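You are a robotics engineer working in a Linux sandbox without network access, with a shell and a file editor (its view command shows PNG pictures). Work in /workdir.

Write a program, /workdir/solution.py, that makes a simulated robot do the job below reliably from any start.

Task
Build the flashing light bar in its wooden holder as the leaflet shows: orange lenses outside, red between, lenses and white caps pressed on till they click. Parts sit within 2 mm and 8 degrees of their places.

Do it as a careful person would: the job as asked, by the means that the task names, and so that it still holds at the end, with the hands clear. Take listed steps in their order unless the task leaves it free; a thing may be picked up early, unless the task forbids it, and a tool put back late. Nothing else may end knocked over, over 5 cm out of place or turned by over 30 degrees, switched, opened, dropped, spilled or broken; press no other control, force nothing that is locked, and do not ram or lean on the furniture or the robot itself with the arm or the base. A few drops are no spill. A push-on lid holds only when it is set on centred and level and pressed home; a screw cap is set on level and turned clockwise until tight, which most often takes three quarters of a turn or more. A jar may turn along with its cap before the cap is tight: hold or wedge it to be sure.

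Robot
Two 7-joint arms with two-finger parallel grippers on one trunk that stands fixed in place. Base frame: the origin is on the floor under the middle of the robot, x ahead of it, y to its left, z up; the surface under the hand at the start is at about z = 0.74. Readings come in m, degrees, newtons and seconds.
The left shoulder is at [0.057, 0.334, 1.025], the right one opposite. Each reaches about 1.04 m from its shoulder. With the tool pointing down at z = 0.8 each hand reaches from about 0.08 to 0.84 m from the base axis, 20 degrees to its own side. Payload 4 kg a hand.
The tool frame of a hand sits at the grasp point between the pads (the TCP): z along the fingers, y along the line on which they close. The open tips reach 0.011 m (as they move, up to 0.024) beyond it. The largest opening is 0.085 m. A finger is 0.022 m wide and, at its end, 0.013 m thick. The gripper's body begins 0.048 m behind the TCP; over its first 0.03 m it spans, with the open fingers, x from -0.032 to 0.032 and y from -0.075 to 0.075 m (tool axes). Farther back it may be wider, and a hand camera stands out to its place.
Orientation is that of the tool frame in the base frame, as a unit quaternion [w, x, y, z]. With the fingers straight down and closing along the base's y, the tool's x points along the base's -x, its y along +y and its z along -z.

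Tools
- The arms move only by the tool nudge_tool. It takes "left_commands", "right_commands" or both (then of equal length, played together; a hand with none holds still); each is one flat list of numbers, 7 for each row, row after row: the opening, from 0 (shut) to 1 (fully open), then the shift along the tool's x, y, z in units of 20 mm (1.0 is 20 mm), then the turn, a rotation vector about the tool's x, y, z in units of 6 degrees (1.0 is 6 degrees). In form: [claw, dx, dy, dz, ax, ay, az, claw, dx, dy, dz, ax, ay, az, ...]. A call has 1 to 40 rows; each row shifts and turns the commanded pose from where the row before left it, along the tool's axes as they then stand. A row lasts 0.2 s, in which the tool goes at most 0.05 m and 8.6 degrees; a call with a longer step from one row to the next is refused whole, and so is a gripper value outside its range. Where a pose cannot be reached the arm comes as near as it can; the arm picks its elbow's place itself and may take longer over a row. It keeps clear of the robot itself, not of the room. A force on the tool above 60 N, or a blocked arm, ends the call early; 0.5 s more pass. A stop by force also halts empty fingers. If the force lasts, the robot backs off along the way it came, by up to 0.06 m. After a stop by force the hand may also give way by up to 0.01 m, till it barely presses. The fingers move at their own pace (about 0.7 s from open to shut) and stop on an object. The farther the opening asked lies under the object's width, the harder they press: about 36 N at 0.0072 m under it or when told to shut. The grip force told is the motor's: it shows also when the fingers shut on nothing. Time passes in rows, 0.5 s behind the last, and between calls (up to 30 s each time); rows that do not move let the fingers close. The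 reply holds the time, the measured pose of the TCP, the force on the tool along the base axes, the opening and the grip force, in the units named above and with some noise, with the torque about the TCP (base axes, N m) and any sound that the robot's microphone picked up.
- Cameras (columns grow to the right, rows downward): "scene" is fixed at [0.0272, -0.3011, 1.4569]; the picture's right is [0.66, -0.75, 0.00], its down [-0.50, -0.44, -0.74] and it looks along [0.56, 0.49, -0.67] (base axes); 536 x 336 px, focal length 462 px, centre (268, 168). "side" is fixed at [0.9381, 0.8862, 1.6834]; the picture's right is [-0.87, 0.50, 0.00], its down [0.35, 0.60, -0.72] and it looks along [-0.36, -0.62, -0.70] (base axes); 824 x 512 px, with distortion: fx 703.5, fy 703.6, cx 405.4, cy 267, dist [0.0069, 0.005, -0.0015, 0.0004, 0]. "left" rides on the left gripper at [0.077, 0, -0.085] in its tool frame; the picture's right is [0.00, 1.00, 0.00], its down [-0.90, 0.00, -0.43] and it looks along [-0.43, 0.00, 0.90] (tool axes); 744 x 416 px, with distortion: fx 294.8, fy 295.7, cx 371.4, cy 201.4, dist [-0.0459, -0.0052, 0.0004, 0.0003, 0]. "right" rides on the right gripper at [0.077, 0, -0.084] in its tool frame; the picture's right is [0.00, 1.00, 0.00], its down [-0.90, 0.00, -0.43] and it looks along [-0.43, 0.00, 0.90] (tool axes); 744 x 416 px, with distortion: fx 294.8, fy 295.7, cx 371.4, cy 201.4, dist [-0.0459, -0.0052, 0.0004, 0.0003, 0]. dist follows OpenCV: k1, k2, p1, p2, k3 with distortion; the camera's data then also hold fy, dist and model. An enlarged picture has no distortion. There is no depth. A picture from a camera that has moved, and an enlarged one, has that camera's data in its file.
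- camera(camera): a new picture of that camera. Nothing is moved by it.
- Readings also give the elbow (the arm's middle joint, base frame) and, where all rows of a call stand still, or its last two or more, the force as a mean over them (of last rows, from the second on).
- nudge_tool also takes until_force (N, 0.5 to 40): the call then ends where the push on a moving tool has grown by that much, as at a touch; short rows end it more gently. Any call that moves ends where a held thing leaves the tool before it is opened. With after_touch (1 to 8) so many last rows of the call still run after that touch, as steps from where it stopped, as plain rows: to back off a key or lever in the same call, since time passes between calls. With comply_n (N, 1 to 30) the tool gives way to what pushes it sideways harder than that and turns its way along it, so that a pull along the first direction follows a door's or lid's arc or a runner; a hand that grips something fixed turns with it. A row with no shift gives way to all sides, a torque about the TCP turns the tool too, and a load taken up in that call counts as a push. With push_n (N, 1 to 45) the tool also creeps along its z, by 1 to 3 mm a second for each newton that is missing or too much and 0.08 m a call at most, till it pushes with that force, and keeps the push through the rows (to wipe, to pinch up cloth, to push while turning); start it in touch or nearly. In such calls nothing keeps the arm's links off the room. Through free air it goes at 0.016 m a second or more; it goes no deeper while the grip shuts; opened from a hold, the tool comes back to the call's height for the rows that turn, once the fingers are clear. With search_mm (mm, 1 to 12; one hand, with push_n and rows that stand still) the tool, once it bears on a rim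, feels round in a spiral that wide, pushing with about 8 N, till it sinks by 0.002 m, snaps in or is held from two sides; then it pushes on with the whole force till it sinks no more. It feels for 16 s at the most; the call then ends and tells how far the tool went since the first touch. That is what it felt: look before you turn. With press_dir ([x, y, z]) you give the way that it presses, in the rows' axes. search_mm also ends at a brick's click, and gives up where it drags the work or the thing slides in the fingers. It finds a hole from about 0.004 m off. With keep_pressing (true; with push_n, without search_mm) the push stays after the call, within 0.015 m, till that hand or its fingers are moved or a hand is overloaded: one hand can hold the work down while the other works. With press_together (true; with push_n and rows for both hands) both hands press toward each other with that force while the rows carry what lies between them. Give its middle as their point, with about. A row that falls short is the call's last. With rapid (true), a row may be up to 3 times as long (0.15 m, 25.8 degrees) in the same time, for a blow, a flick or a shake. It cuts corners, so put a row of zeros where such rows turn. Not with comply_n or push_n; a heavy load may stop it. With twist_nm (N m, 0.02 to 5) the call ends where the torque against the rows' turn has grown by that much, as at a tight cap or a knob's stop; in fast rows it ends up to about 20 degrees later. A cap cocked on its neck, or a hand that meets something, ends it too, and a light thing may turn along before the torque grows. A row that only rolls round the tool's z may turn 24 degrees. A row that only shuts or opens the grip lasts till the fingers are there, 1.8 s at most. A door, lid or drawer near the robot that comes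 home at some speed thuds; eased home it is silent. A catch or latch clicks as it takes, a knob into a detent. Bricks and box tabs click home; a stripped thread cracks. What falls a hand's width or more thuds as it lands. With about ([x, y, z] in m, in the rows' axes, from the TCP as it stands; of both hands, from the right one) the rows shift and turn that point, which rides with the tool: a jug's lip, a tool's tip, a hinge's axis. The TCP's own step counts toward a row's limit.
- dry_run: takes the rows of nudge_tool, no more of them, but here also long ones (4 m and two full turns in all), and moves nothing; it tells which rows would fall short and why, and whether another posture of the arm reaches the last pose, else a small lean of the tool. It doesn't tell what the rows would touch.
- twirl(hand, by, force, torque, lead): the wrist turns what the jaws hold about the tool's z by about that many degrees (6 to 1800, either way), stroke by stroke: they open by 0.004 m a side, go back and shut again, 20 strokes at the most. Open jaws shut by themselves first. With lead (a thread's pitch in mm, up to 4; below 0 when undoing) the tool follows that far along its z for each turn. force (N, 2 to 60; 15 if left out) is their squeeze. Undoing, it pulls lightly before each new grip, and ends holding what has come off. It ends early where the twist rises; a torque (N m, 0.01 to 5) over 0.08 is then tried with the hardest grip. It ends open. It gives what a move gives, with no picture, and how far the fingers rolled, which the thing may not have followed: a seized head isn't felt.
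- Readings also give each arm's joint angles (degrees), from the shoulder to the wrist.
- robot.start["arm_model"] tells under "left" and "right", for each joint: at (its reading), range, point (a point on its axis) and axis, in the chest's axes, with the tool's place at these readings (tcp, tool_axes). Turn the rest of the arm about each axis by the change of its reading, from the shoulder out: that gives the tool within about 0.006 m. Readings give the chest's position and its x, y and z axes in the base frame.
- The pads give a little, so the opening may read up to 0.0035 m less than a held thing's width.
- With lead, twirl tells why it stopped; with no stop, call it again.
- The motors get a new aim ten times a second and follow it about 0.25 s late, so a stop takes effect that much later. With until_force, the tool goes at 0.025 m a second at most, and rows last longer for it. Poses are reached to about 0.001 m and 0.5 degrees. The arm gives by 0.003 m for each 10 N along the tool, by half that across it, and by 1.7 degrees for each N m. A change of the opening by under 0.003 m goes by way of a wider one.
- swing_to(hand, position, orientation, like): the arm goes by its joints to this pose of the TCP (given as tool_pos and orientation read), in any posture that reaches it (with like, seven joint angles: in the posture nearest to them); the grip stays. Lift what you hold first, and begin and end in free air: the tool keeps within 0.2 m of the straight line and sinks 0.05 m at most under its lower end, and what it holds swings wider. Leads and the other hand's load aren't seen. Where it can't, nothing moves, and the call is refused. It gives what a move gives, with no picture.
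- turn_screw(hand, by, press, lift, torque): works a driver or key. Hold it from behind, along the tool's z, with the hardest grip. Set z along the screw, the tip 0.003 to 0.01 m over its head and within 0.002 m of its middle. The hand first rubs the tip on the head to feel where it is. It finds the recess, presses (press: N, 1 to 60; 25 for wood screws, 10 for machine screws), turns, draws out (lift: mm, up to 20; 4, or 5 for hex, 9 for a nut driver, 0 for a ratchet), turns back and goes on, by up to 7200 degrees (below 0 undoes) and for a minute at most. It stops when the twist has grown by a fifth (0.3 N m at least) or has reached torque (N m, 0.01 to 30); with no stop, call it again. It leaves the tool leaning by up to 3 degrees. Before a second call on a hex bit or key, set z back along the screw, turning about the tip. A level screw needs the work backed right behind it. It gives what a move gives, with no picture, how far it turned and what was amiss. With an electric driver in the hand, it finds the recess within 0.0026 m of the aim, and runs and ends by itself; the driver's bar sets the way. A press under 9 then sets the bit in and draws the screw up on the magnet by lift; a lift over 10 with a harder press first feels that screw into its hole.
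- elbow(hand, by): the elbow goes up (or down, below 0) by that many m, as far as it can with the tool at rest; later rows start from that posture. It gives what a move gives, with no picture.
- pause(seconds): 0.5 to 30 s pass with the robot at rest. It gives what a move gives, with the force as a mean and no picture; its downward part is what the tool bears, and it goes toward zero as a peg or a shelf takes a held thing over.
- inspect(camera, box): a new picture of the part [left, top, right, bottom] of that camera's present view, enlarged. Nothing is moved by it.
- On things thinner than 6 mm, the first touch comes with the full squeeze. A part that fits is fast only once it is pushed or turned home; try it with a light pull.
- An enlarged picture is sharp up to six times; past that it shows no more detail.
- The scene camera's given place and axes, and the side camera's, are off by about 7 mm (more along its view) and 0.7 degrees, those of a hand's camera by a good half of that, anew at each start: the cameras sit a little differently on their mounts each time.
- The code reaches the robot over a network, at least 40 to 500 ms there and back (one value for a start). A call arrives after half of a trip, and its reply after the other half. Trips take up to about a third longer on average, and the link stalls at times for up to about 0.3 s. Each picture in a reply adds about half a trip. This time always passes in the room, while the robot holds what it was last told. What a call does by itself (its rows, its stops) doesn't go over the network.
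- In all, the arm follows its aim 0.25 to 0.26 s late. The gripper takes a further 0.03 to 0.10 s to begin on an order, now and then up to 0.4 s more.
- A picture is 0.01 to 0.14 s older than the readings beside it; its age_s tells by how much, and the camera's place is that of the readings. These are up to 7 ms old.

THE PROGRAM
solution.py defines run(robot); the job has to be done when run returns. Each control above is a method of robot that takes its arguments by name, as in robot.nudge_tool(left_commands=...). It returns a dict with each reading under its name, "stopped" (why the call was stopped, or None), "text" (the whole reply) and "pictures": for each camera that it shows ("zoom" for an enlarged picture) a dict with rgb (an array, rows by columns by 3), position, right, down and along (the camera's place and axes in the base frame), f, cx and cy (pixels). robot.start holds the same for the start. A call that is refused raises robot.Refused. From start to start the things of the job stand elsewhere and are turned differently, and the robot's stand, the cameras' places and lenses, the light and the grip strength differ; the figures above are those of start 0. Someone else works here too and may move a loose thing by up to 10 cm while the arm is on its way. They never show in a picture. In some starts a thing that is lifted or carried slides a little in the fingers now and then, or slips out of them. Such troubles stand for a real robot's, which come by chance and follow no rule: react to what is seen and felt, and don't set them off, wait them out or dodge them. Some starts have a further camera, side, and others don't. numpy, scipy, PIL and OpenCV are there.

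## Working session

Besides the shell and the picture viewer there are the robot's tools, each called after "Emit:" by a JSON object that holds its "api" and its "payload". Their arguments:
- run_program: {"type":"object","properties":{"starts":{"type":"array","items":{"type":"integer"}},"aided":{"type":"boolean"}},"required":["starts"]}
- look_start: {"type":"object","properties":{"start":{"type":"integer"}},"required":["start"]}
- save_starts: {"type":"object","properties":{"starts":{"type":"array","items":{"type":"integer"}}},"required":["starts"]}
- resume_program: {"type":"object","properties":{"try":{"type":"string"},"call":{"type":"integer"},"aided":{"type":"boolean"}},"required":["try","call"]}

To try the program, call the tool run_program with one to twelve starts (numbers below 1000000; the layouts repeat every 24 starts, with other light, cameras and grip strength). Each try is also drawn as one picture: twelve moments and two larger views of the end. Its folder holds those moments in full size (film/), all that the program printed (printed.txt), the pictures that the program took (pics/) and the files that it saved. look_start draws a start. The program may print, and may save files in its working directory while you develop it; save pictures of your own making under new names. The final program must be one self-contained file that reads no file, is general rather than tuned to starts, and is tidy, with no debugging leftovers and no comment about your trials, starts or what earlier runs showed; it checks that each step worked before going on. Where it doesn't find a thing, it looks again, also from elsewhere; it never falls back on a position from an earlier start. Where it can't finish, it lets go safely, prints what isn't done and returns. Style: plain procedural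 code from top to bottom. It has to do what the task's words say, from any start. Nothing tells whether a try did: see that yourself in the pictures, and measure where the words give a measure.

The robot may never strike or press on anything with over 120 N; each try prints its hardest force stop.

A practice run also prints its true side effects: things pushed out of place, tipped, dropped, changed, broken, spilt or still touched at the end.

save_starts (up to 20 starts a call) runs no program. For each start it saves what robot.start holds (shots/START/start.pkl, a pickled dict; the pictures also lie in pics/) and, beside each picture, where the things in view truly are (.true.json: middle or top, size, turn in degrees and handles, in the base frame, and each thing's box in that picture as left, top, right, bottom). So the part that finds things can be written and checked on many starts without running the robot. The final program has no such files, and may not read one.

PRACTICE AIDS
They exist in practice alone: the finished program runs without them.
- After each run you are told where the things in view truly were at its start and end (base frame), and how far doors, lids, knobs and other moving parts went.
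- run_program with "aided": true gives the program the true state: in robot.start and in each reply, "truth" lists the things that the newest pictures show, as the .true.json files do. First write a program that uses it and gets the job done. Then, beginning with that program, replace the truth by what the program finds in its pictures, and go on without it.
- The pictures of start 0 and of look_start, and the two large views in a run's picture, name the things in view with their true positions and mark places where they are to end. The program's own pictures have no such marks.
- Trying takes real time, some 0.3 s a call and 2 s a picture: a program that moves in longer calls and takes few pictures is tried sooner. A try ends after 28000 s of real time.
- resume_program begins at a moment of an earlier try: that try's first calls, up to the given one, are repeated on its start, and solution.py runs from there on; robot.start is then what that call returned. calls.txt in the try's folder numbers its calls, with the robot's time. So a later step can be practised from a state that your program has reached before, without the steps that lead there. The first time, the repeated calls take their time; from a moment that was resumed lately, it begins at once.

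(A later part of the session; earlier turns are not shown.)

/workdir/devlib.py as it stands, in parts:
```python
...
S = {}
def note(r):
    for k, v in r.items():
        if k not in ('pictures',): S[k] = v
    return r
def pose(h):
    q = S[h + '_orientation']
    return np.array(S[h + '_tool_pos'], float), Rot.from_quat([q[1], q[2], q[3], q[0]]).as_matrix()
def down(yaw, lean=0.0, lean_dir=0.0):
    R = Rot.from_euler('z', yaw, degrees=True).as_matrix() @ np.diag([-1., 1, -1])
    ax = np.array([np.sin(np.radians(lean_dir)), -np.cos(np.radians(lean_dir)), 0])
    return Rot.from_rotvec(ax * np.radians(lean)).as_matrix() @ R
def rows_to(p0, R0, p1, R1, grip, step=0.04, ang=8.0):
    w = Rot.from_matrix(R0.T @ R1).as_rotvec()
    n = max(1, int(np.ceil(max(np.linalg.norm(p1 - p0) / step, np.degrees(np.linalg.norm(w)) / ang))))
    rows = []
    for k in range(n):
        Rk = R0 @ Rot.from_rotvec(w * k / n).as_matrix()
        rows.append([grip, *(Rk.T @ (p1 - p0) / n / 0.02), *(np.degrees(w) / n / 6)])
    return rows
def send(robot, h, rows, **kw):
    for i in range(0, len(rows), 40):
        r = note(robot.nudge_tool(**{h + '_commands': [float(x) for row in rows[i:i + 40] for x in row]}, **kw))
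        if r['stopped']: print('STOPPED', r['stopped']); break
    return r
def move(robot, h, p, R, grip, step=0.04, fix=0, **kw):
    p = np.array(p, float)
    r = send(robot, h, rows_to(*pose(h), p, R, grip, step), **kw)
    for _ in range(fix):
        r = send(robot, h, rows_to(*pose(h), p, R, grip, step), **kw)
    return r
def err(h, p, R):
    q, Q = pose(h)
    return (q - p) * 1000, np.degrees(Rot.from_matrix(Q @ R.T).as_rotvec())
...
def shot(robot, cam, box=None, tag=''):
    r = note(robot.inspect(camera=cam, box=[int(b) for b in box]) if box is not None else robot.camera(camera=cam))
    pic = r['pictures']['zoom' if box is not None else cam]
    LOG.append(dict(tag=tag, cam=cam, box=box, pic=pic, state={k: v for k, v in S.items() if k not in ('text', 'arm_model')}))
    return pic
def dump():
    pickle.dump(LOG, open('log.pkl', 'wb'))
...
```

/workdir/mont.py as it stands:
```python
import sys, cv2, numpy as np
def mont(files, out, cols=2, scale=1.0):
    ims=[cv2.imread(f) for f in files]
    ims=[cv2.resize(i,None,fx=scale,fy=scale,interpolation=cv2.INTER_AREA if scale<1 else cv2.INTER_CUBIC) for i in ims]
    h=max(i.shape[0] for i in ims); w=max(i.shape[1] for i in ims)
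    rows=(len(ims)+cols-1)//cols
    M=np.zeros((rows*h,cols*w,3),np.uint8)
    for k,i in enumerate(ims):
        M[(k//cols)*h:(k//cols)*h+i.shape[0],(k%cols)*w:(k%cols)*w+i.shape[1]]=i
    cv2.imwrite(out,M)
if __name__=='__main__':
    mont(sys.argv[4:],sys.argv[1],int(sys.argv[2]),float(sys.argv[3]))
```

View /workdir/tmp/a.png

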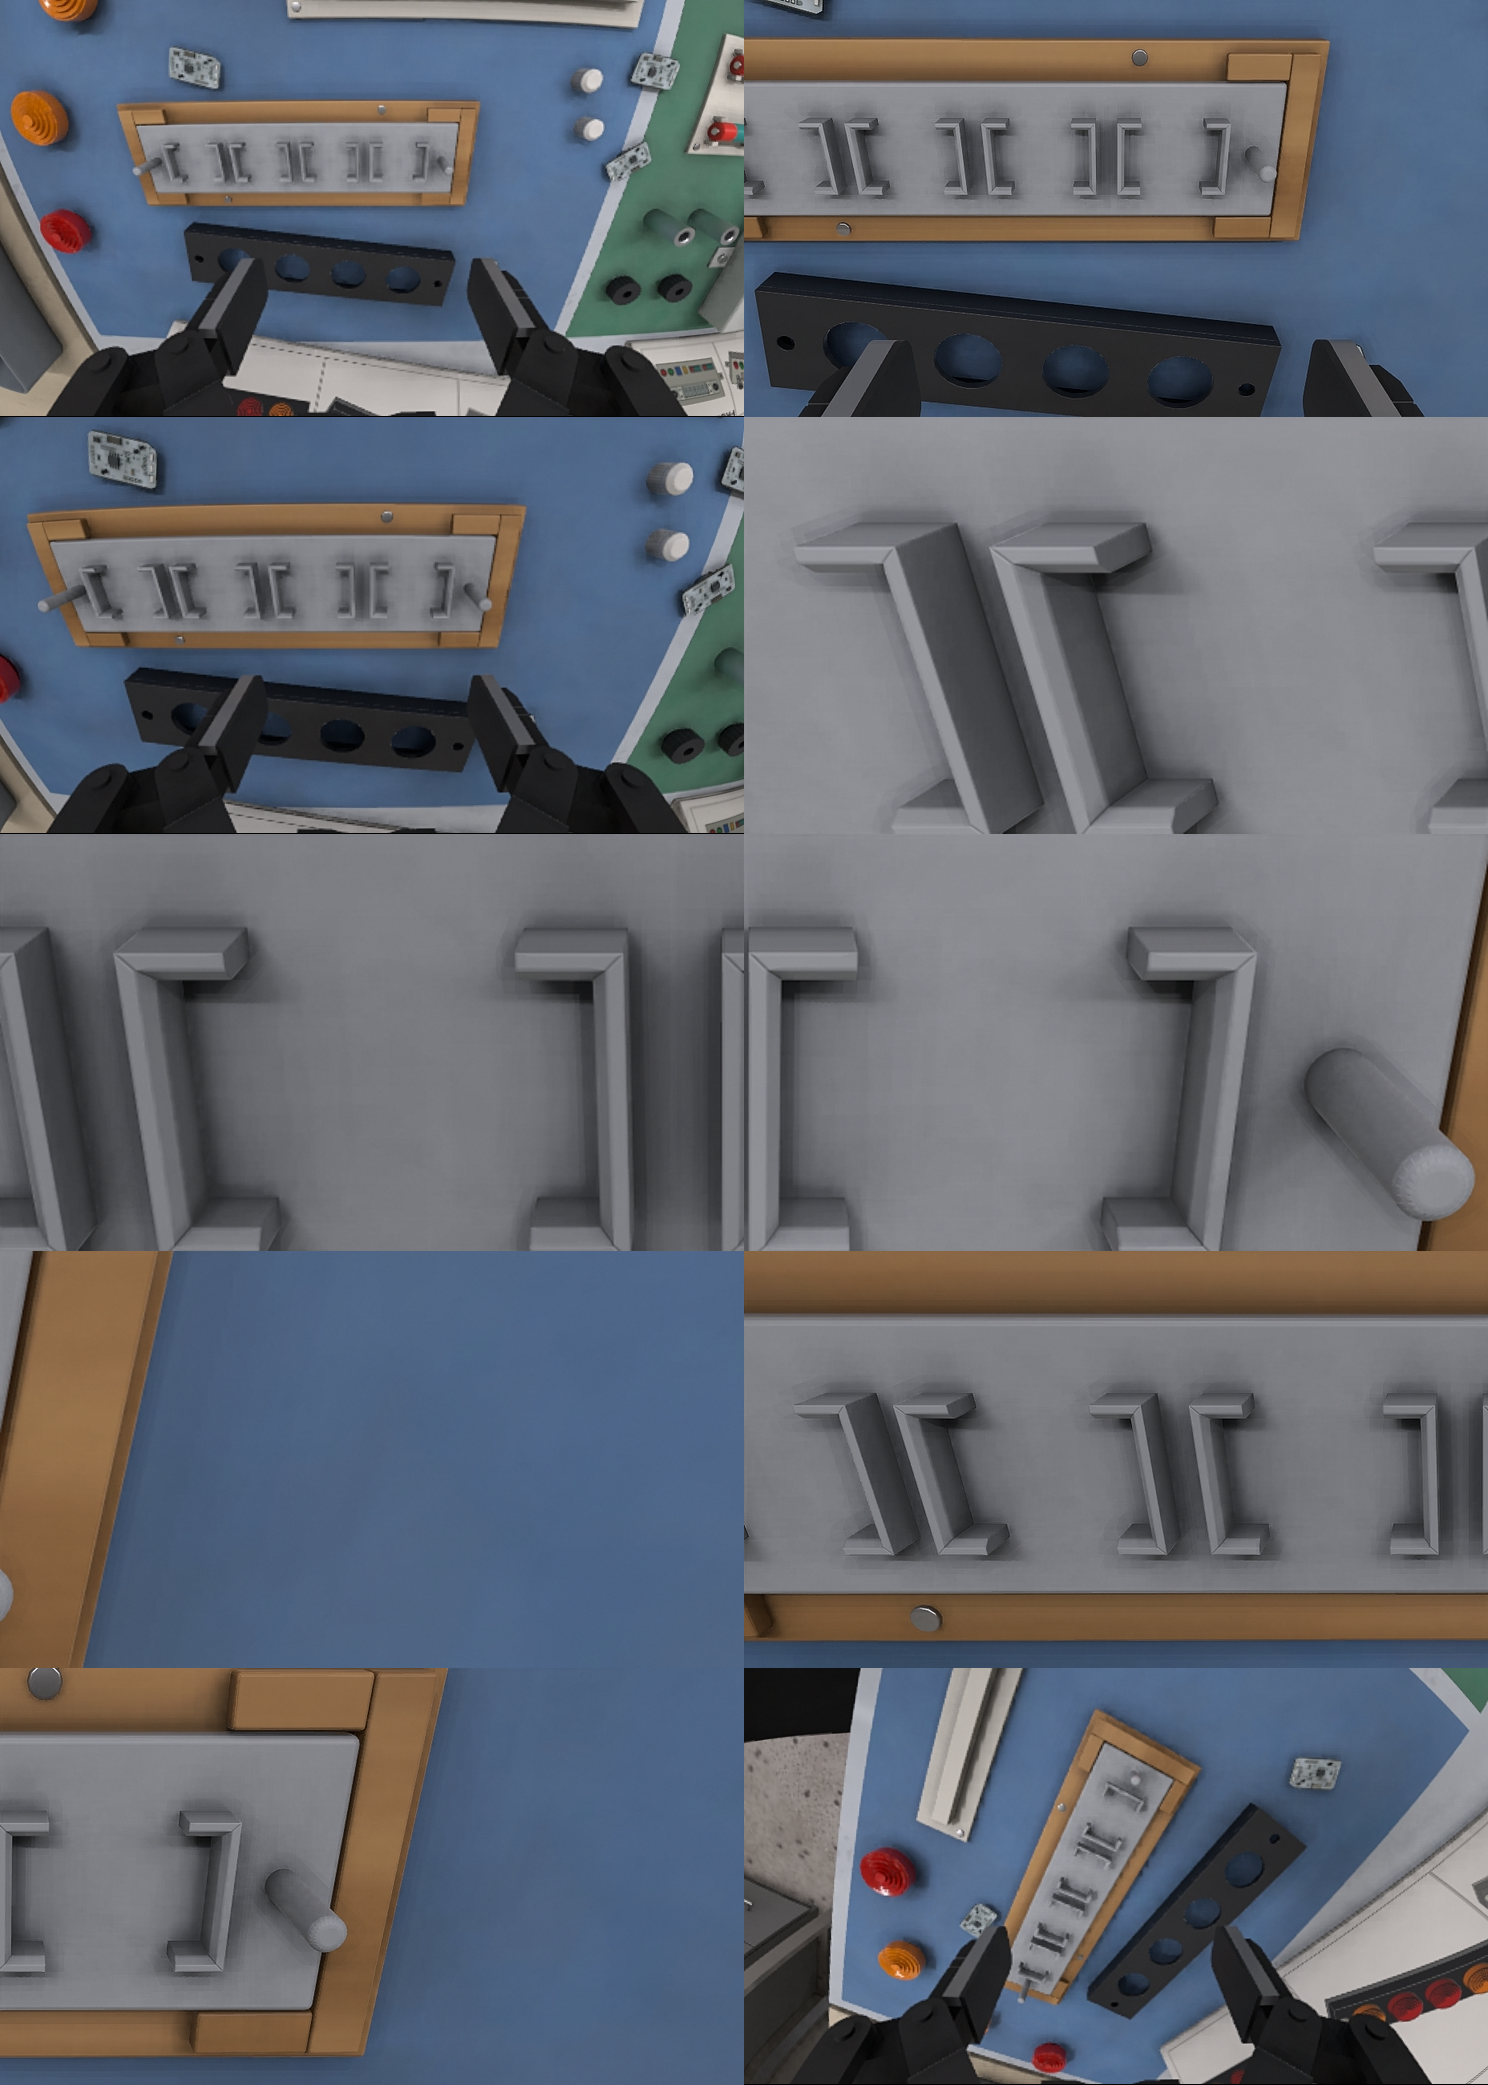

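```bash
cd /workdir; cat >> devlib.py <<'EOF'
def proj(pic, P):
    d = np.atleast_2d(P) - pic['position']
    x, y = d @ pic['right'] / (d @ pic['along']), d @ pic['down'] / (d @ pic['along'])
    if 'dist' in pic:
        k1, k2, p1, p2, k3 = pic['dist']; r2 = x * x + y * y; k = 1 + k1 * r2 + k2 * r2 ** 2 + k3 * r2 ** 3
        x, y = x * k + 2 * p1 * x * y + p2 * (r2 + 2 * x * x), y * k + p1 * (r2 + 2 * y * y) + 2 * p2 * x * y
    return np.stack([pic['f'] * x + pic['cx'], pic.get('fy', pic['f']) * y + pic['cy']], -1)
def zoom_at(robot, h, pic, P, w, tag=''):
    u, v = proj(pic, P)[0]
    hh = w * 416 / 744
    u = np.clip(u, w / 2, 744 - w / 2); v = np.clip(v, hh / 2, 416 - hh / 2)
    return shot(robot, h, [u - w / 2, v - hh / 2, u + w / 2, v + hh / 2], tag)
EOF
cat > e2.py <<'EOF'
def run(robot):
    note(robot.start)
    T = list(S['truth'])
    move(robot,'right',[0.45,-0.35,1.0],down(0),1)
    h='left'
    move(robot,h,[0.70,0.10,0.93],down(0,40),1)
    pic=shot(robot,h)
    for b in ([250,100,500,240],):
        shot(robot,h,b)
    move(robot,h,[0.55,0.25,0.9],down(0),1)
    for c in ([0.511,0.308,0.743],[0.519,0.255,0.747],[0.436,0.006,0.75]):
        p=np.array([c[0]+0.02,c[1],0.80]); R=down(0)
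        move(robot,h,p,R,1); print(err(h,p,R)[0])
        for k in range(3):
            note(robot.pause(seconds=0.5)); print(' pause',err(h,p,R)[0])
        for k in range(2):
            send(robot,h,[[1,0,0,0,0,0,0]]); print(' zero',err(h,p,R)[0])
        for k in range(4):
            move(robot,h,p,R,1); print(' fix',err(h,p,R)[0])
        for k in range(4):
            send(robot,h,[[1,0.015,0,0,0,0,0]]); print(' -x 0.3',err(h,p,R)[0])
        for k in range(4):
            send(robot,h,[[1,0,0.015,0,0,0,0]]); print(' +y 0.3',err(h,p,R)[0])
        for k in range(4):
            send(robot,h,[[1,0,-0.015,0,0,0,0]]); print(' -y 0.3',err(h,p,R)[0])
        pic=shot(robot,h)
        zoom_at(robot,h,pic,c,130 if c[2]<0.749 else 180)
    dump()
EOF
cat devlib.py e2.py > solution.py
```

```text
(no output)
```

Emit:
{"api": "run_program", "payload": {"starts": [0], "aided": true}}

```text
start 0: the program ran to its end; ended at 69 s after 77 calls; force stops 0; side effects: none; picture: runs/005_start0/film.png
truly, at the start (base frame, m): flasher unit middle [0.513, -0.011, 0.743], turned 75.0 degrees; flasher unit middle [0.511, 0.308, 0.743], turned 83.0 degrees; flasher unit middle [0.579, 0.31, 0.743], turned -54.0 degrees; flasher unit middle [0.689, 0.218, 0.743], turned -155.0 degrees; black front cover middle [0.674, 0.064, 0.748], turned 83.0 degrees; white post cap middle [0.519, 0.255, 0.747], turned -63.0 degrees; white post cap middle [0.552, 0.267, 0.747], turned -91.0 degrees; orange lens middle [0.461, -0.085, 0.75], turned -69.0 degrees; red lens middle [0.436, 0.006, 0.75], turned -78.0 degrees; red lens middle [0.638, -0.157, 0.75], turned -104.0 degrees; orange lens middle [0.541, -0.137, 0.75], turned -85.0 degrees; teal round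 cell middle [0.55, 0.395, 0.751], turned -90.0 degrees; spacer sleeve middle [0.63, 0.358, 0.756], turned -90.0 degrees; teal round cell middle [0.5, 0.395, 0.751], turned -90.0 degrees; spacer sleeve middle [0.63, 0.405, 0.756], turned -90.0 degrees; red signal lamp middle [0.44, 0.41, 0.752], turned -89.0 degrees
truly, at the end (base frame, m): flasher unit middle [0.513, -0.011, 0.743], turned 75.0 degrees; flasher unit middle [0.511, 0.308, 0.743], turned 83.0 degrees; flasher unit middle [0.579, 0.31, 0.743], turned -54.0 degrees; flasher unit middle [0.689, 0.218, 0.743], turned -155.0 degrees; black front cover middle [0.674, 0.064, 0.748], turned 83.0 degrees; white post cap middle [0.519, 0.255, 0.747], turned -63.0 degrees; white post cap middle [0.552, 0.267, 0.747], turned -91.0 degrees; orange lens middle [0.461, -0.085, 0.75], turned -69.0 degrees; red lens middle [0.436, 0.006, 0.75], turned -78.0 degrees; red lens middle [0.638, -0.157, 0.75], turned -104.0 degrees; orange lens middle [0.541, -0.137, 0.75], turned -85.0 degrees; grey back plate middle [0.575, 0.055, 0.763], turned -90.0 degrees; yellow t-shirt middle [0.529, -0.375, 0.778]; grey basket middle [0.62, -0.38, 0.77], turned -90.0 degrees; blue t-shirt middle [0.72, -0.384, 0.778]; teal round cell middle [0.5, 0.395, 0.751], turned -90.0 degrees
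[ 0.5 -1.9  1.5]
 pause [ 0.1 -1.9  1.2]
 pause [ 0.  -1.9  1.2]
 pause [ 0.1 -2.   1.2]
 zero [ 0.1 -1.9  1.2]
 zero [ 0.1 -1.9  1.2]
 fix [1.  0.1 1.4]
 fix [-0.3 -0.7 -0.2]
 fix [ 1.  -0.6 -0.4]
 fix [1.  0.8 0.7]
 -x 0.3 [0.3 1.8 0.4]
 -x 0.3 [-0.6  0.9  0.7]
 -x 0.3 [-0.6  1.1 -0.6]
 -x 0.3 [-0.6  1.1 -0.5]
 +y 0.3 [-1.4  0.2 -0.3]
 +y 0.3 [-0.6 -0.7  0.6]
 +y 0.3 [0.1 0.  0.9]
 +y 0.3 [-0.9  1.2  0.5]
 -y 0.3 [-0.9  1.2  0.6]
 -y 0.3 [-1.   1.2  0.5]
 -y 0.3 [-0.2  0.3 -0.6]
 -y 0.3 [-0.2  0.3 -0.5]
[0.1 0.7 0.2]
 pause [0.  0.3 0.4]
 pause [0.  0.3 0.4]
 pause [0.  0.3 0.4]
 zero [0.  0.3 0.4]
 zero [0.  0.3 0.4]
 fix [-0.1 -0.3  0.2]
 fix [0.7 0.3 0.3]
 fix [-0.4  0.2  0.3]
 fix [-0.1 -0.6 -0.8]
 -x 0.3 [-0.1 -0.6 -0.6]
 -x 0.3 [ 0.  -1.9 -0.6]
 -x 0.3 [-0.1 -1.8 -0.7]
 -x 0.3 [ 0.2 -1.7  0.5]
 +y 0.3 [-0.3 -0.1  0.4]
 +y 0.3 [-0.4 -0.2  0.3]
 +y 0.3 [0.5 0.6 0.3]
 +y 0.3 [-0.5  0.6  0.3]
 -y 0.3 [-0.7  0.4  0. ]
 -y 0.3 [-0.6  0.4  0. ]
 -y 0.3 [-0.4 -0.9  0.2]
 -y 0.3 [-0.4 -0.9  0.3]
[ 0.7 -1.3 -3.7]
 pause [ 0.9 -0.9 -3.5]
 pause [ 0.8 -0.9 -3.5]
 pause [ 0.8 -0.9 -3.5]
 zero [ 0.8 -0.8 -3.5]
 zero [ 0.8 -0.8 -3.5]
 fix [-0.8  0.2  1.7]
 fix [0.  0.2 0.1]
 fix [-0.6  0.6  0.3]
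 fix [0.4 0.1 0. ]
 -x 0.3 [0.3 0.2 0.1]
 -x 0.3 [-0.4  1.   0. ]
 -x 0.3 [-0.4  1.   0. ]
 -x 0.3 [-2.1  1.  -0.2]
 +y 0.3 [-1.2  0.6  0.8]
 +y 0.3 [-1.2  0.8  0.6]
 +y 0.3 [-1.2  0.8  0.6]
 +y 0.3 [-1.1  0.8  0.6]
 -y 0.3 [-1.1  0.8  0.6]
 -y 0.3 [-1.2  0.8  0.6]
 -y 0.3 [-0.7  0.4  0.6]
 -y 0.3 [-1.6 -0.2  0.6]
```

```bash
cd /workdir; P=runs/005_start0/pics; ls $P/*.png; python3 mont.py tmp/a.png 2 1 $(ls $P/*.png | grep -v 000_ | head -10)
```

```text
runs/005_start0/pics/000_left.png
runs/005_start0/pics/000_right.png
runs/005_start0/pics/000_scene.png
runs/005_start0/pics/000_side.png
runs/005_start0/pics/003_left.png
runs/005_start0/pics/004_zoom.png
runs/005_start0/pics/032_left.png
runs/005_start0/pics/033_zoom.png
runs/005_start0/pics/060_left.png
runs/005_start0/pics/061_zoom.png
runs/005_start0/pics/088_left.png
runs/005_start0/pics/089_zoom.png
```

View /workdir/tmp/a.png

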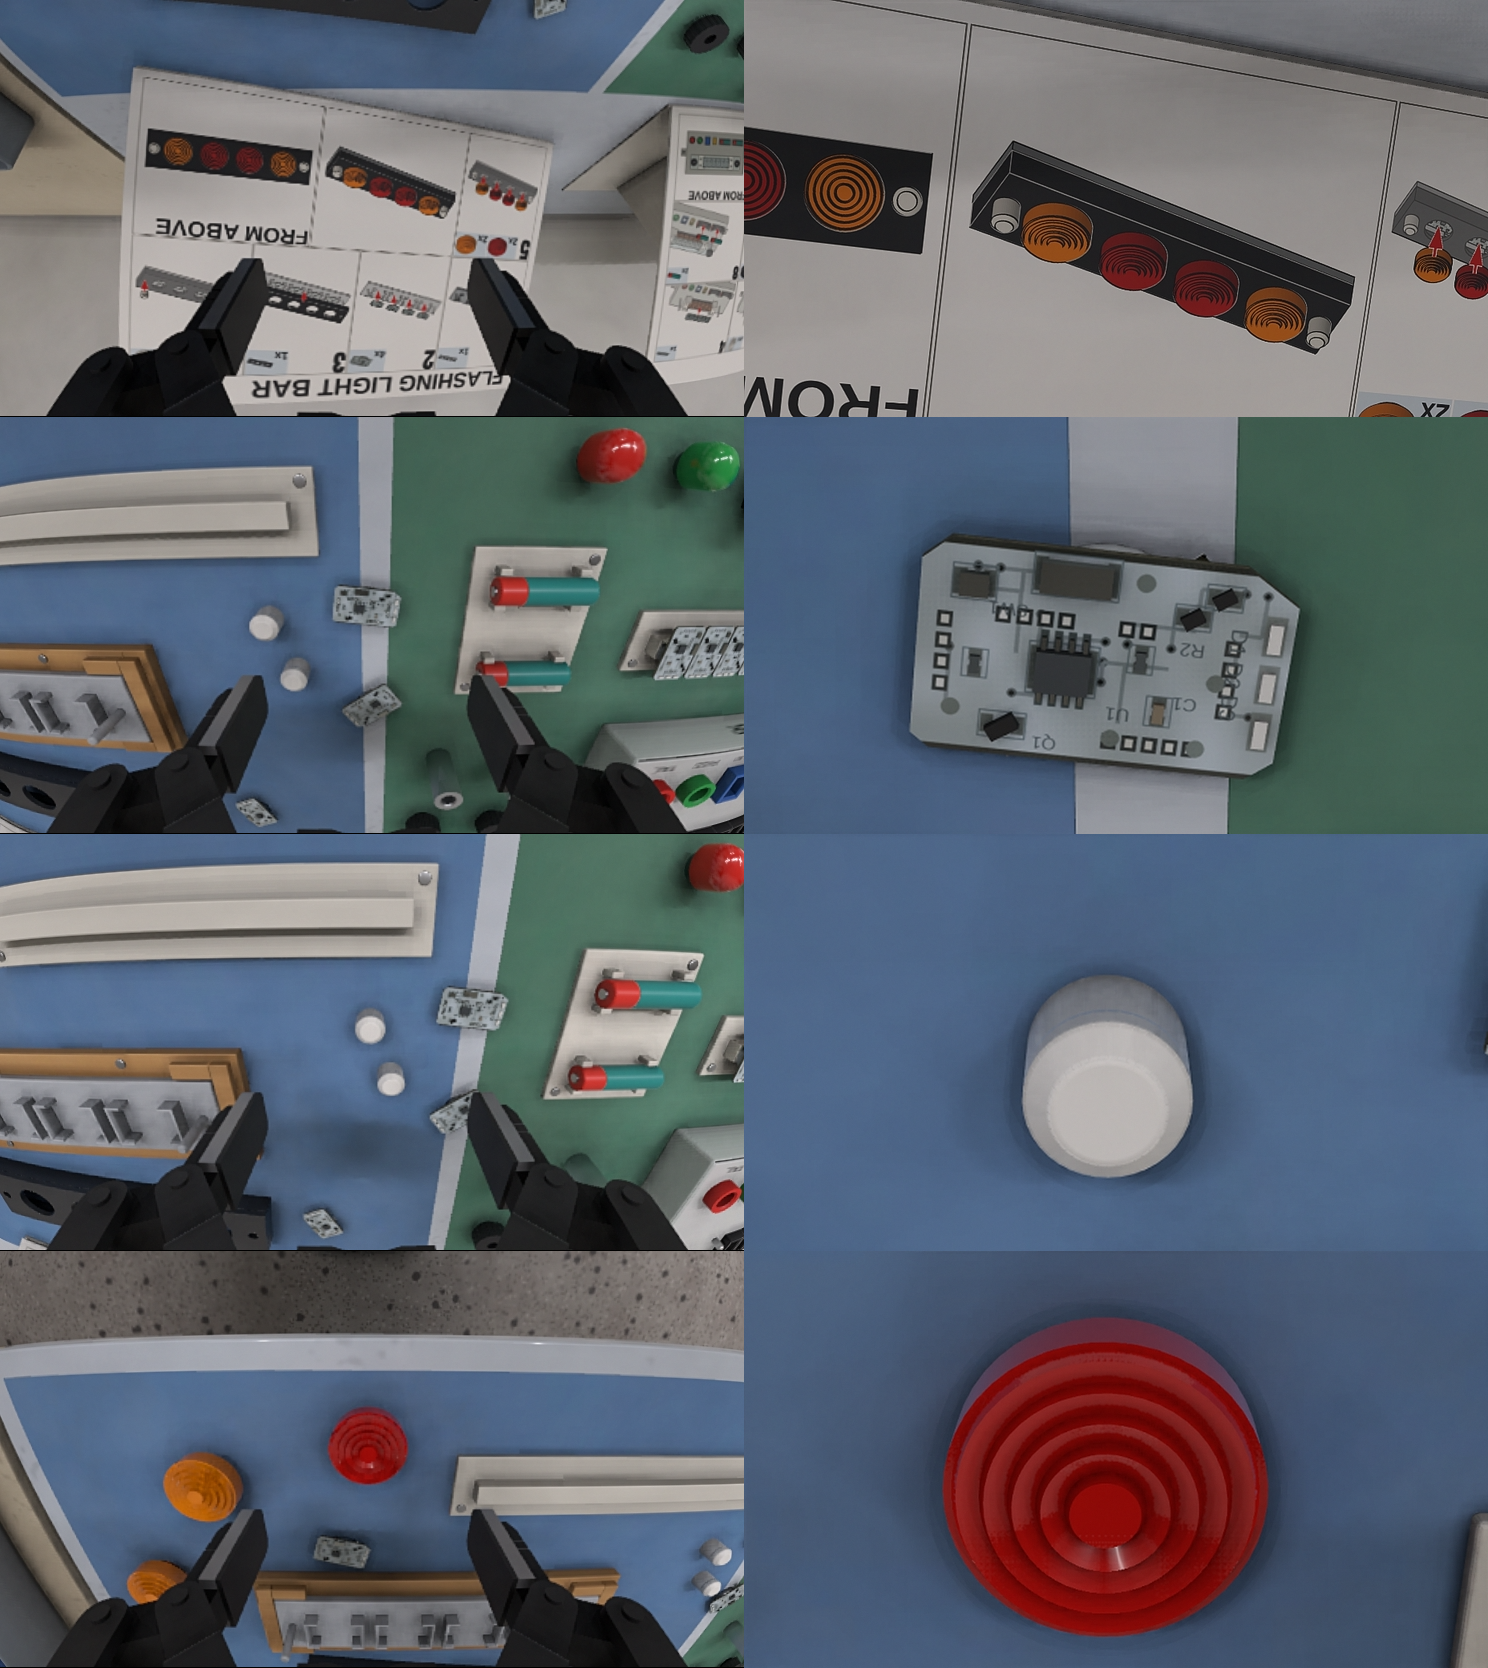

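```bash
cd /workdir; cat > e3.py <<'EOF'
def run(robot):
    note(robot.start)
    move(robot,'right',[0.45,-0.35,1.0],down(0),1)
    h='left'
    move(robot,h,[0.78,0.14,0.97],down(0,50),1)
    pic=shot(robot,h)
    shot(robot,h,[300,170,460,260])
    shot(robot,h,[180,170,340,260])
    move(robot,h,[0.52,0.25,0.9],down(0),1)
    # low views
    move(robot,h,[0.49,0.308,0.85],down(0,35),1)
    move(robot,h,[0.49,0.308,0.775],down(0,35),1)
    pic=shot(robot,h)
    zoom_at(robot,h,pic,[0.511,0.308,0.743],150)
    zoom_at(robot,h,pic,[0.519,0.255,0.747],130)
    move(robot,h,[0.49,0.308,0.85],down(0,35),1)
    move(robot,h,[0.51,0.07,0.85],down(0,35),1)
    move(robot,h,[0.51,0.07,0.785],down(0,35),1)
    pic=shot(robot,h)
    zoom_at(robot,h,pic,[0.575,0.055,0.755],200)
    zoom_at(robot,h,pic,[0.513,-0.011,0.745],150)
    dump()
EOF
cat devlib.py e3.py > solution.py
```

```text
(no output)
```

Emit:
{"api": "run_program", "payload": {"starts": [0]}}

```text
start 0: the program ran to its end; ended at 16 s after 17 calls; force stops 0; side effects: none; picture: runs/006_start0/film.png
truly, at the start (base frame, m): flasher unit middle [0.513, -0.011, 0.743], turned 75.0 degrees; flasher unit middle [0.511, 0.308, 0.743], turned 83.0 degrees; flasher unit middle [0.579, 0.31, 0.743], turned -54.0 degrees; flasher unit middle [0.689, 0.218, 0.743], turned -155.0 degrees; black front cover middle [0.674, 0.064, 0.748], turned 83.0 degrees; white post cap middle [0.519, 0.255, 0.747], turned -63.0 degrees; white post cap middle [0.552, 0.267, 0.747], turned -91.0 degrees; orange lens middle [0.461, -0.085, 0.75], turned -69.0 degrees; red lens middle [0.436, 0.006, 0.75], turned -78.0 degrees; red lens middle [0.638, -0.157, 0.75], turned -104.0 degrees; orange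 lens middle [0.541, -0.137, 0.75], turned -85.0 degrees; teal round cell middle [0.55, 0.395, 0.751], turned -90.0 degrees; spacer sleeve middle [0.63, 0.358, 0.756], turned -90.0 degrees; teal round cell middle [0.5, 0.395, 0.751], turned -90.0 degrees; spacer sleeve middle [0.63, 0.405, 0.756], turned -90.0 degrees; red signal lamp middle [0.44, 0.41, 0.752], turned -89.0 degrees
truly, at the end (base frame, m): flasher unit middle [0.513, -0.011, 0.743], turned 75.0 degrees; flasher unit middle [0.511, 0.308, 0.743], turned 83.0 degrees; flasher unit middle [0.579, 0.31, 0.743], turned -54.0 degrees; flasher unit middle [0.689, 0.218, 0.743], turned -155.0 degrees; black front cover middle [0.674, 0.064, 0.748], turned 83.0 degrees; white post cap middle [0.519, 0.255, 0.747], turned -63.0 degrees; white post cap middle [0.552, 0.267, 0.747], turned -91.0 degrees; orange lens middle [0.461, -0.085, 0.75], turned -69.0 degrees; red lens middle [0.436, 0.006, 0.75], turned -78.0 degrees; red lens middle [0.638, -0.157, 0.75], turned -104.0 degrees; orange lens middle [0.541, -0.137, 0.75], turned -85.0 degrees; grey back plate middle [0.575, 0.055, 0.763], turned -90.0 degrees; yellow t-shirt middle [0.529, -0.375, 0.778]; grey basket middle [0.62, -0.38, 0.77], turned -90.0 degrees; spacer sleeve middle [0.63, 0.358, 0.756], turned -90.0 degrees; teal round cell middle [0.5, 0.395, 0.751], turned -90.0 degrees
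```

```bash
cd /workdir; P=$(ls -d runs/* | tail -1)/pics; ls $P/*.png; python3 mont.py tmp/a.png 2 1 $(ls $P/*.png | grep -v 000_ | sed -n '1,3p;5,9p')
```

```text
runs/006_start0/pics/000_left.png
runs/006_start0/pics/000_right.png
runs/006_start0/pics/000_scene.png
runs/006_start0/pics/000_side.png
runs/006_start0/pics/003_left.png
runs/006_start0/pics/004_zoom.png
runs/006_start0/pics/005_zoom.png
runs/006_start0/pics/011_left.png
runs/006_start0/pics/012_zoom.png
runs/006_start0/pics/013_zoom.png
runs/006_start0/pics/017_left.png
runs/006_start0/pics/018_zoom.png
runs/006_start0/pics/019_zoom.png
```

View /workdir/tmp/a.png

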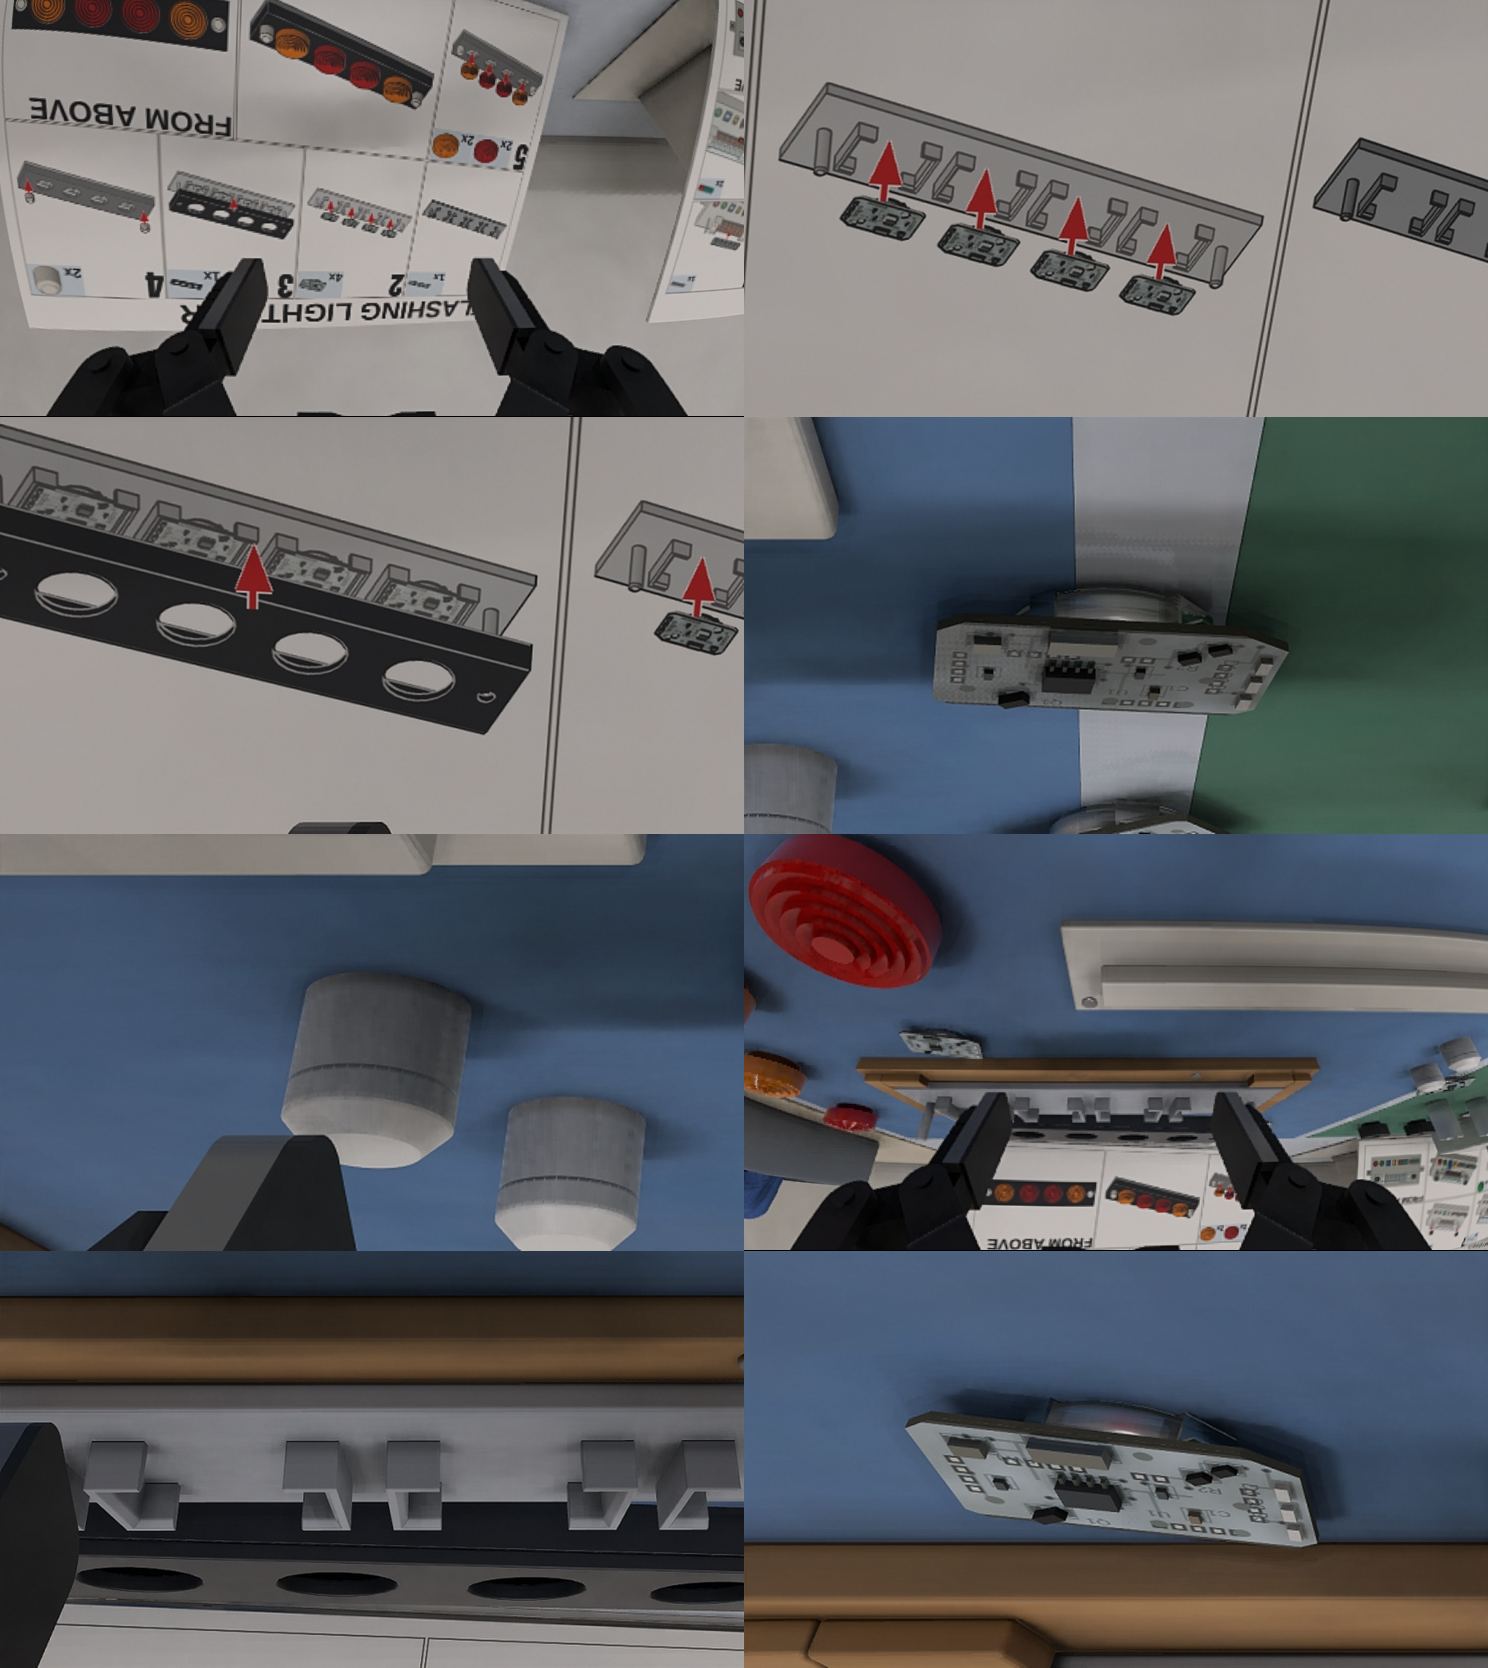

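```bash
cd /workdir; cat >> devlib.py <<'EOF'
YAW = {'left': 0.0, 'right': 0.0}
def go(robot, h, p, yaw, grip, lean=0.0, lean_dir=0.0, step=0.04, **kw):
    p = np.array(p, float); p0, R0 = pose(h); y0 = YAW[h]
    n = int(abs(yaw - y0) // 120) + 1
    rows = []; pa, Ra = p0, R0
    for k in range(1, n + 1):
        pb = p0 + (p - p0) * k / n; Rb = down(y0 + (yaw - y0) * k / n, lean * k / n, lean_dir)
        rows += rows_to(pa, Ra, pb, Rb, grip, step); pa, Ra = pb, Rb
    YAW[h] = yaw
    return send(robot, h, rows, **kw)
def cam_now(robot, h):
    c = dict(robot.start['pictures'][h]); q = robot.start[h + '_orientation']
    R0 = Rot.from_quat([q[1], q[2], q[3], q[0]]).as_matrix(); p0 = np.array(robot.start[h + '_tool_pos'])
    p, R = pose(h); M = R @ R0.T
    c['position'] = p + M @ (c['position'] - p0)
    for k in ('right', 'down', 'along'): c[k] = M @ c[k]
    return c
def aim(c, yaw, dist, lean=0.0, lean_dir=0.0):
    R = down(yaw, lean, lean_dir)
    along = R @ np.array([-0.30, 0, 0.954])
    return np.array(c) - along * dist - R @ np.array([0.077, 0, -0.085])
EOF
cat > e4.py <<'EOF'
def run(robot):
    note(robot.start)
    c=np.array([0.575,0.055,0.755]); F=np.array([0.513,-0.011,0.745])
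    for h,sg in (('left',1),('right',-1)):
        o='right' if h=='left' else 'left'
        go(robot,o,[0.42,-0.38*sg,1.0],0,1)
        for yaw,d,lean in [(0,0.17,0),(0,0.25,0),(0,0.2,20),(0,0.18,-14),(-30*sg,0.2,0),(45*sg,0.2,0),(90*sg,0.25,0),(90*sg,0.17,0),(135*sg,0.2,0),(180*sg,0.2,0)]:
            p=aim(c,yaw,d,lean)
            r=go(robot,h,p,yaw,1,lean); note(robot.pause(seconds=0.5))
            print(h,yaw,d,lean,p,err(h,p,down(yaw,lean)),S[h+'_joint angles'])
            pic=shot(robot,h,tag='wide')
            zoom_at(robot,h,pic,c,372,'plate')
            zoom_at(robot,h,pic,F,124,'flasher')
        go(robot,h,[0.6,-0.05,0.85],0,1)
        for g in (1,0.6,0.3,0):
            send(robot,h,[[g,0,0,0,0,0,0]]); note(robot.pause(seconds=0.5))
            print(g,S[h+'_grip_width'],S[h+'_grip_force'])
            shot(robot,h,[200,200,544,392],'fingers')
        go(robot,h,[0.5,0.2*sg,1.0],0,1)
    dump()
EOF
cat devlib.py e4.py > solution.py
```

```text
(no output)
```

Emit:
{"api": "run_program", "payload": {"starts": [0], "aided": true}}

```text
start 0: the program ran to its end; ended at 113 s after 130 calls; force stops 0; side effects: none; picture: runs/007_start0/film.png
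truly, at the start (base frame, m): flasher unit middle [0.513, -0.011, 0.743], turned 75.0 degrees; flasher unit middle [0.511, 0.308, 0.743], turned 83.0 degrees; flasher unit middle [0.579, 0.31, 0.743], turned -54.0 degrees; flasher unit middle [0.689, 0.218, 0.743], turned -155.0 degrees; black front cover middle [0.674, 0.064, 0.748], turned 83.0 degrees; white post cap middle [0.519, 0.255, 0.747], turned -63.0 degrees; white post cap middle [0.552, 0.267, 0.747], turned -91.0 degrees; orange lens middle [0.461, -0.085, 0.75], turned -69.0 degrees; red lens middle [0.436, 0.006, 0.75], turned -78.0 degrees; red lens middle [0.638, -0.157, 0.75], turned -104.0 degrees; orange lens middle [0.541, -0.137, 0.75], turned -85.0 degrees; teal round cell middle [0.55, 0.395, 0.751], turned -90.0 degrees; spacer sleeve middle [0.63, 0.358, 0.756], turned -90.0 degrees; teal round cell middle [0.5, 0.395, 0.751], turned -90.0 degrees; spacer sleeve middle [0.63, 0.405, 0.756], turned -90.0 degrees; red signal lamp middle [0.44, 0.41, 0.752], turned -89.0 degrees
truly, at the end (base frame, m): flasher unit middle [0.513, -0.011, 0.743], turned 75.0 degrees; flasher unit middle [0.511, 0.308, 0.743], turned 83.0 degrees; flasher unit middle [0.579, 0.31, 0.743], turned -54.0 degrees; flasher unit middle [0.689, 0.218, 0.743], turned -155.0 degrees; black front cover middle [0.674, 0.064, 0.748], turned 83.0 degrees; white post cap middle [0.519, 0.255, 0.747], turned -63.0 degrees; white post cap middle [0.552, 0.267, 0.747], turned -91.0 degrees; orange lens middle [0.461, -0.085, 0.75], turned -69.0 degrees; red lens middle [0.436, 0.006, 0.75], turned -78.0 degrees; red lens middle [0.638, -0.157, 0.75], turned -104.0 degrees; orange lens middle [0.541, -0.137, 0.75],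 turned -85.0 degrees; red signal lamp middle [0.44, 0.41, 0.752], turned -89.0 degrees; green signal lamp middle [0.44, 0.46, 0.752], turned -85.0 degrees; teal round cell middle [0.5, 0.395, 0.751], turned -90.0 degrees; blue relay middle [0.447, 0.512, 0.758], turned -95.0 degrees; teal round cell middle [0.55, 0.395, 0.751], turned -90.0 degrees
 -30 0.2 0 [0.5897 0.0465 0.8608] (array([0.0776, 0.3   , 1.2   ]), array([-0.1404, -0.081 ,  0.0929])) [4.5, 61.3, -59.1, 65.2, 50.3, 77.8, 152.6]
left 45 0.2 0 [0.587  0.067  0.8608] (array([-1.2208, -0.6208, -0.3   ]), array([ 0.1497, -0.062 , -0.3332])) [6.2, 55.1, -45.4, 68.7, 38.3, 70.9, 84.4]
left 90 0.25 0 [0.575  0.057  0.9085] (array([ 0.8, -0.2,  0.8]), array([-0.081 ,  0.081 ,  0.1621])) [11.0, 48.5, -36.2, 66.3, 27.4, 73.3, 44.4]
left 90 0.17 0 [0.575  0.081  0.8322] (array([ 0.1 ,  0.9 , -1.98]), array([-0.081 ,  0.081 ,  0.1621])) [8.5, 52.1, -33.9, 75.0, 29.9, 61.7, 43.6]
left 135 0.2 0 [0.563  0.067  0.8608] (array([ 1.0208, -0.7208,  0.6   ]), array([-0.1935, -0.1678, -0.0282])) [14.8, 47.1, -24.4, 74.5, 19.9, 62.4, 3.6]
left 180 0.2 0 [0.558  0.055  0.8608] (array([ 0.6, -0.1,  1.6]), array([ 0.1146,  0.2292, -0.1146])) [22.1, 45.5, -12.7, 74.0, 10.2, 61.8, -35.8]
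1 0.0854 0.0
0.6 0.0512 0.0
0.3 0.0252 0.0
0 0.0 26.2
right 0 0.17 0 [0.601  0.055  0.8322] (array([ 4.6 , -0.6 ,  0.12]), array([ 0.    , -0.1146,  0.    ])) [24.7, 64.1, -32.9, 45.4, 30.2, 76.6, 131.8]
right 0 0.25 0 [0.577  0.055  0.9085] (array([-3.1,  2.2, -1.2]), array([0., 0., 0.])) [25.4, 56.7, -34.1, 47.7, 28.3, 81.8, 129.8]
right 0 0.2 20 [0.5548 0.055  0.8602] (array([-1.089 , -1.5   , -0.3338]), array([0.2257, 0.077 , 0.0398])) [30.0, 46.3, -26.2, 81.2, 45.0, 49.9, 105.3]
right 0 0.18 -14 [0.6183 0.055  0.8336] (array([-5.2963,  0.    ,  4.5202]), array([ 0.    , -2.5218,  0.    ])) [31.0, 79.8, -34.9, 4.5, 27.9, 105.9, 145.1]
right 30 0.2 0 [0.5897 0.0635 0.8608] (array([ 0.8776, -0.6   , -1.    ]), array([-0.2808,  0.1621, -0.2036])) [26.1, 61.7, -32.9, 45.4, 29.2, 79.1, 160.6]
right -45 0.2 0 [0.587  0.043  0.8608] (array([ 0.6792,  1.0208, -0.8   ]), array([ 0.0438,  0.1058, -0.0282])) [28.1, 57.0, -19.2, 51.4, 16.6, 73.8, 91.5]
right -90 0.25 0 [0.575  0.053  0.9085] (array([-0.9, -0.9, -0.6]), array([ 0.1621, -0.1621,  0.1621])) [32.5, 52.7, -10.5, 49.6, 8.4, 78.0, 49.4]
right -90 0.17 0 [0.575  0.029  0.8322] (array([ 1.6 , -0.9 ,  1.32]), array([-0.    ,  0.1621, -0.    ])) [30.2, 55.0, -10.4, 59.2, 9.2, 66.7, 50.2]
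right -135 0.2 0 [0.563  0.043  0.8608] (array([-1.4792,  0.5208, -1.1   ]), array([-0.1058, -0.0438, -0.2273])) [36.5, 52.2, -0.3, 59.1, 0.4, 68.8, 7.9]
right -180 0.2 0 [0.558  0.055  0.8608] (array([0.1, 1.4, 0.7]), array([0.1146, 0.    , 0.2292])) [41.6, 52.7, 9.4, 57.8, -8.1, 69.9, -32.9]
1 0.085 0.0
0.6 0.0515 0.0
0.3 0.0252 0.0
0 0.0 26.8
```

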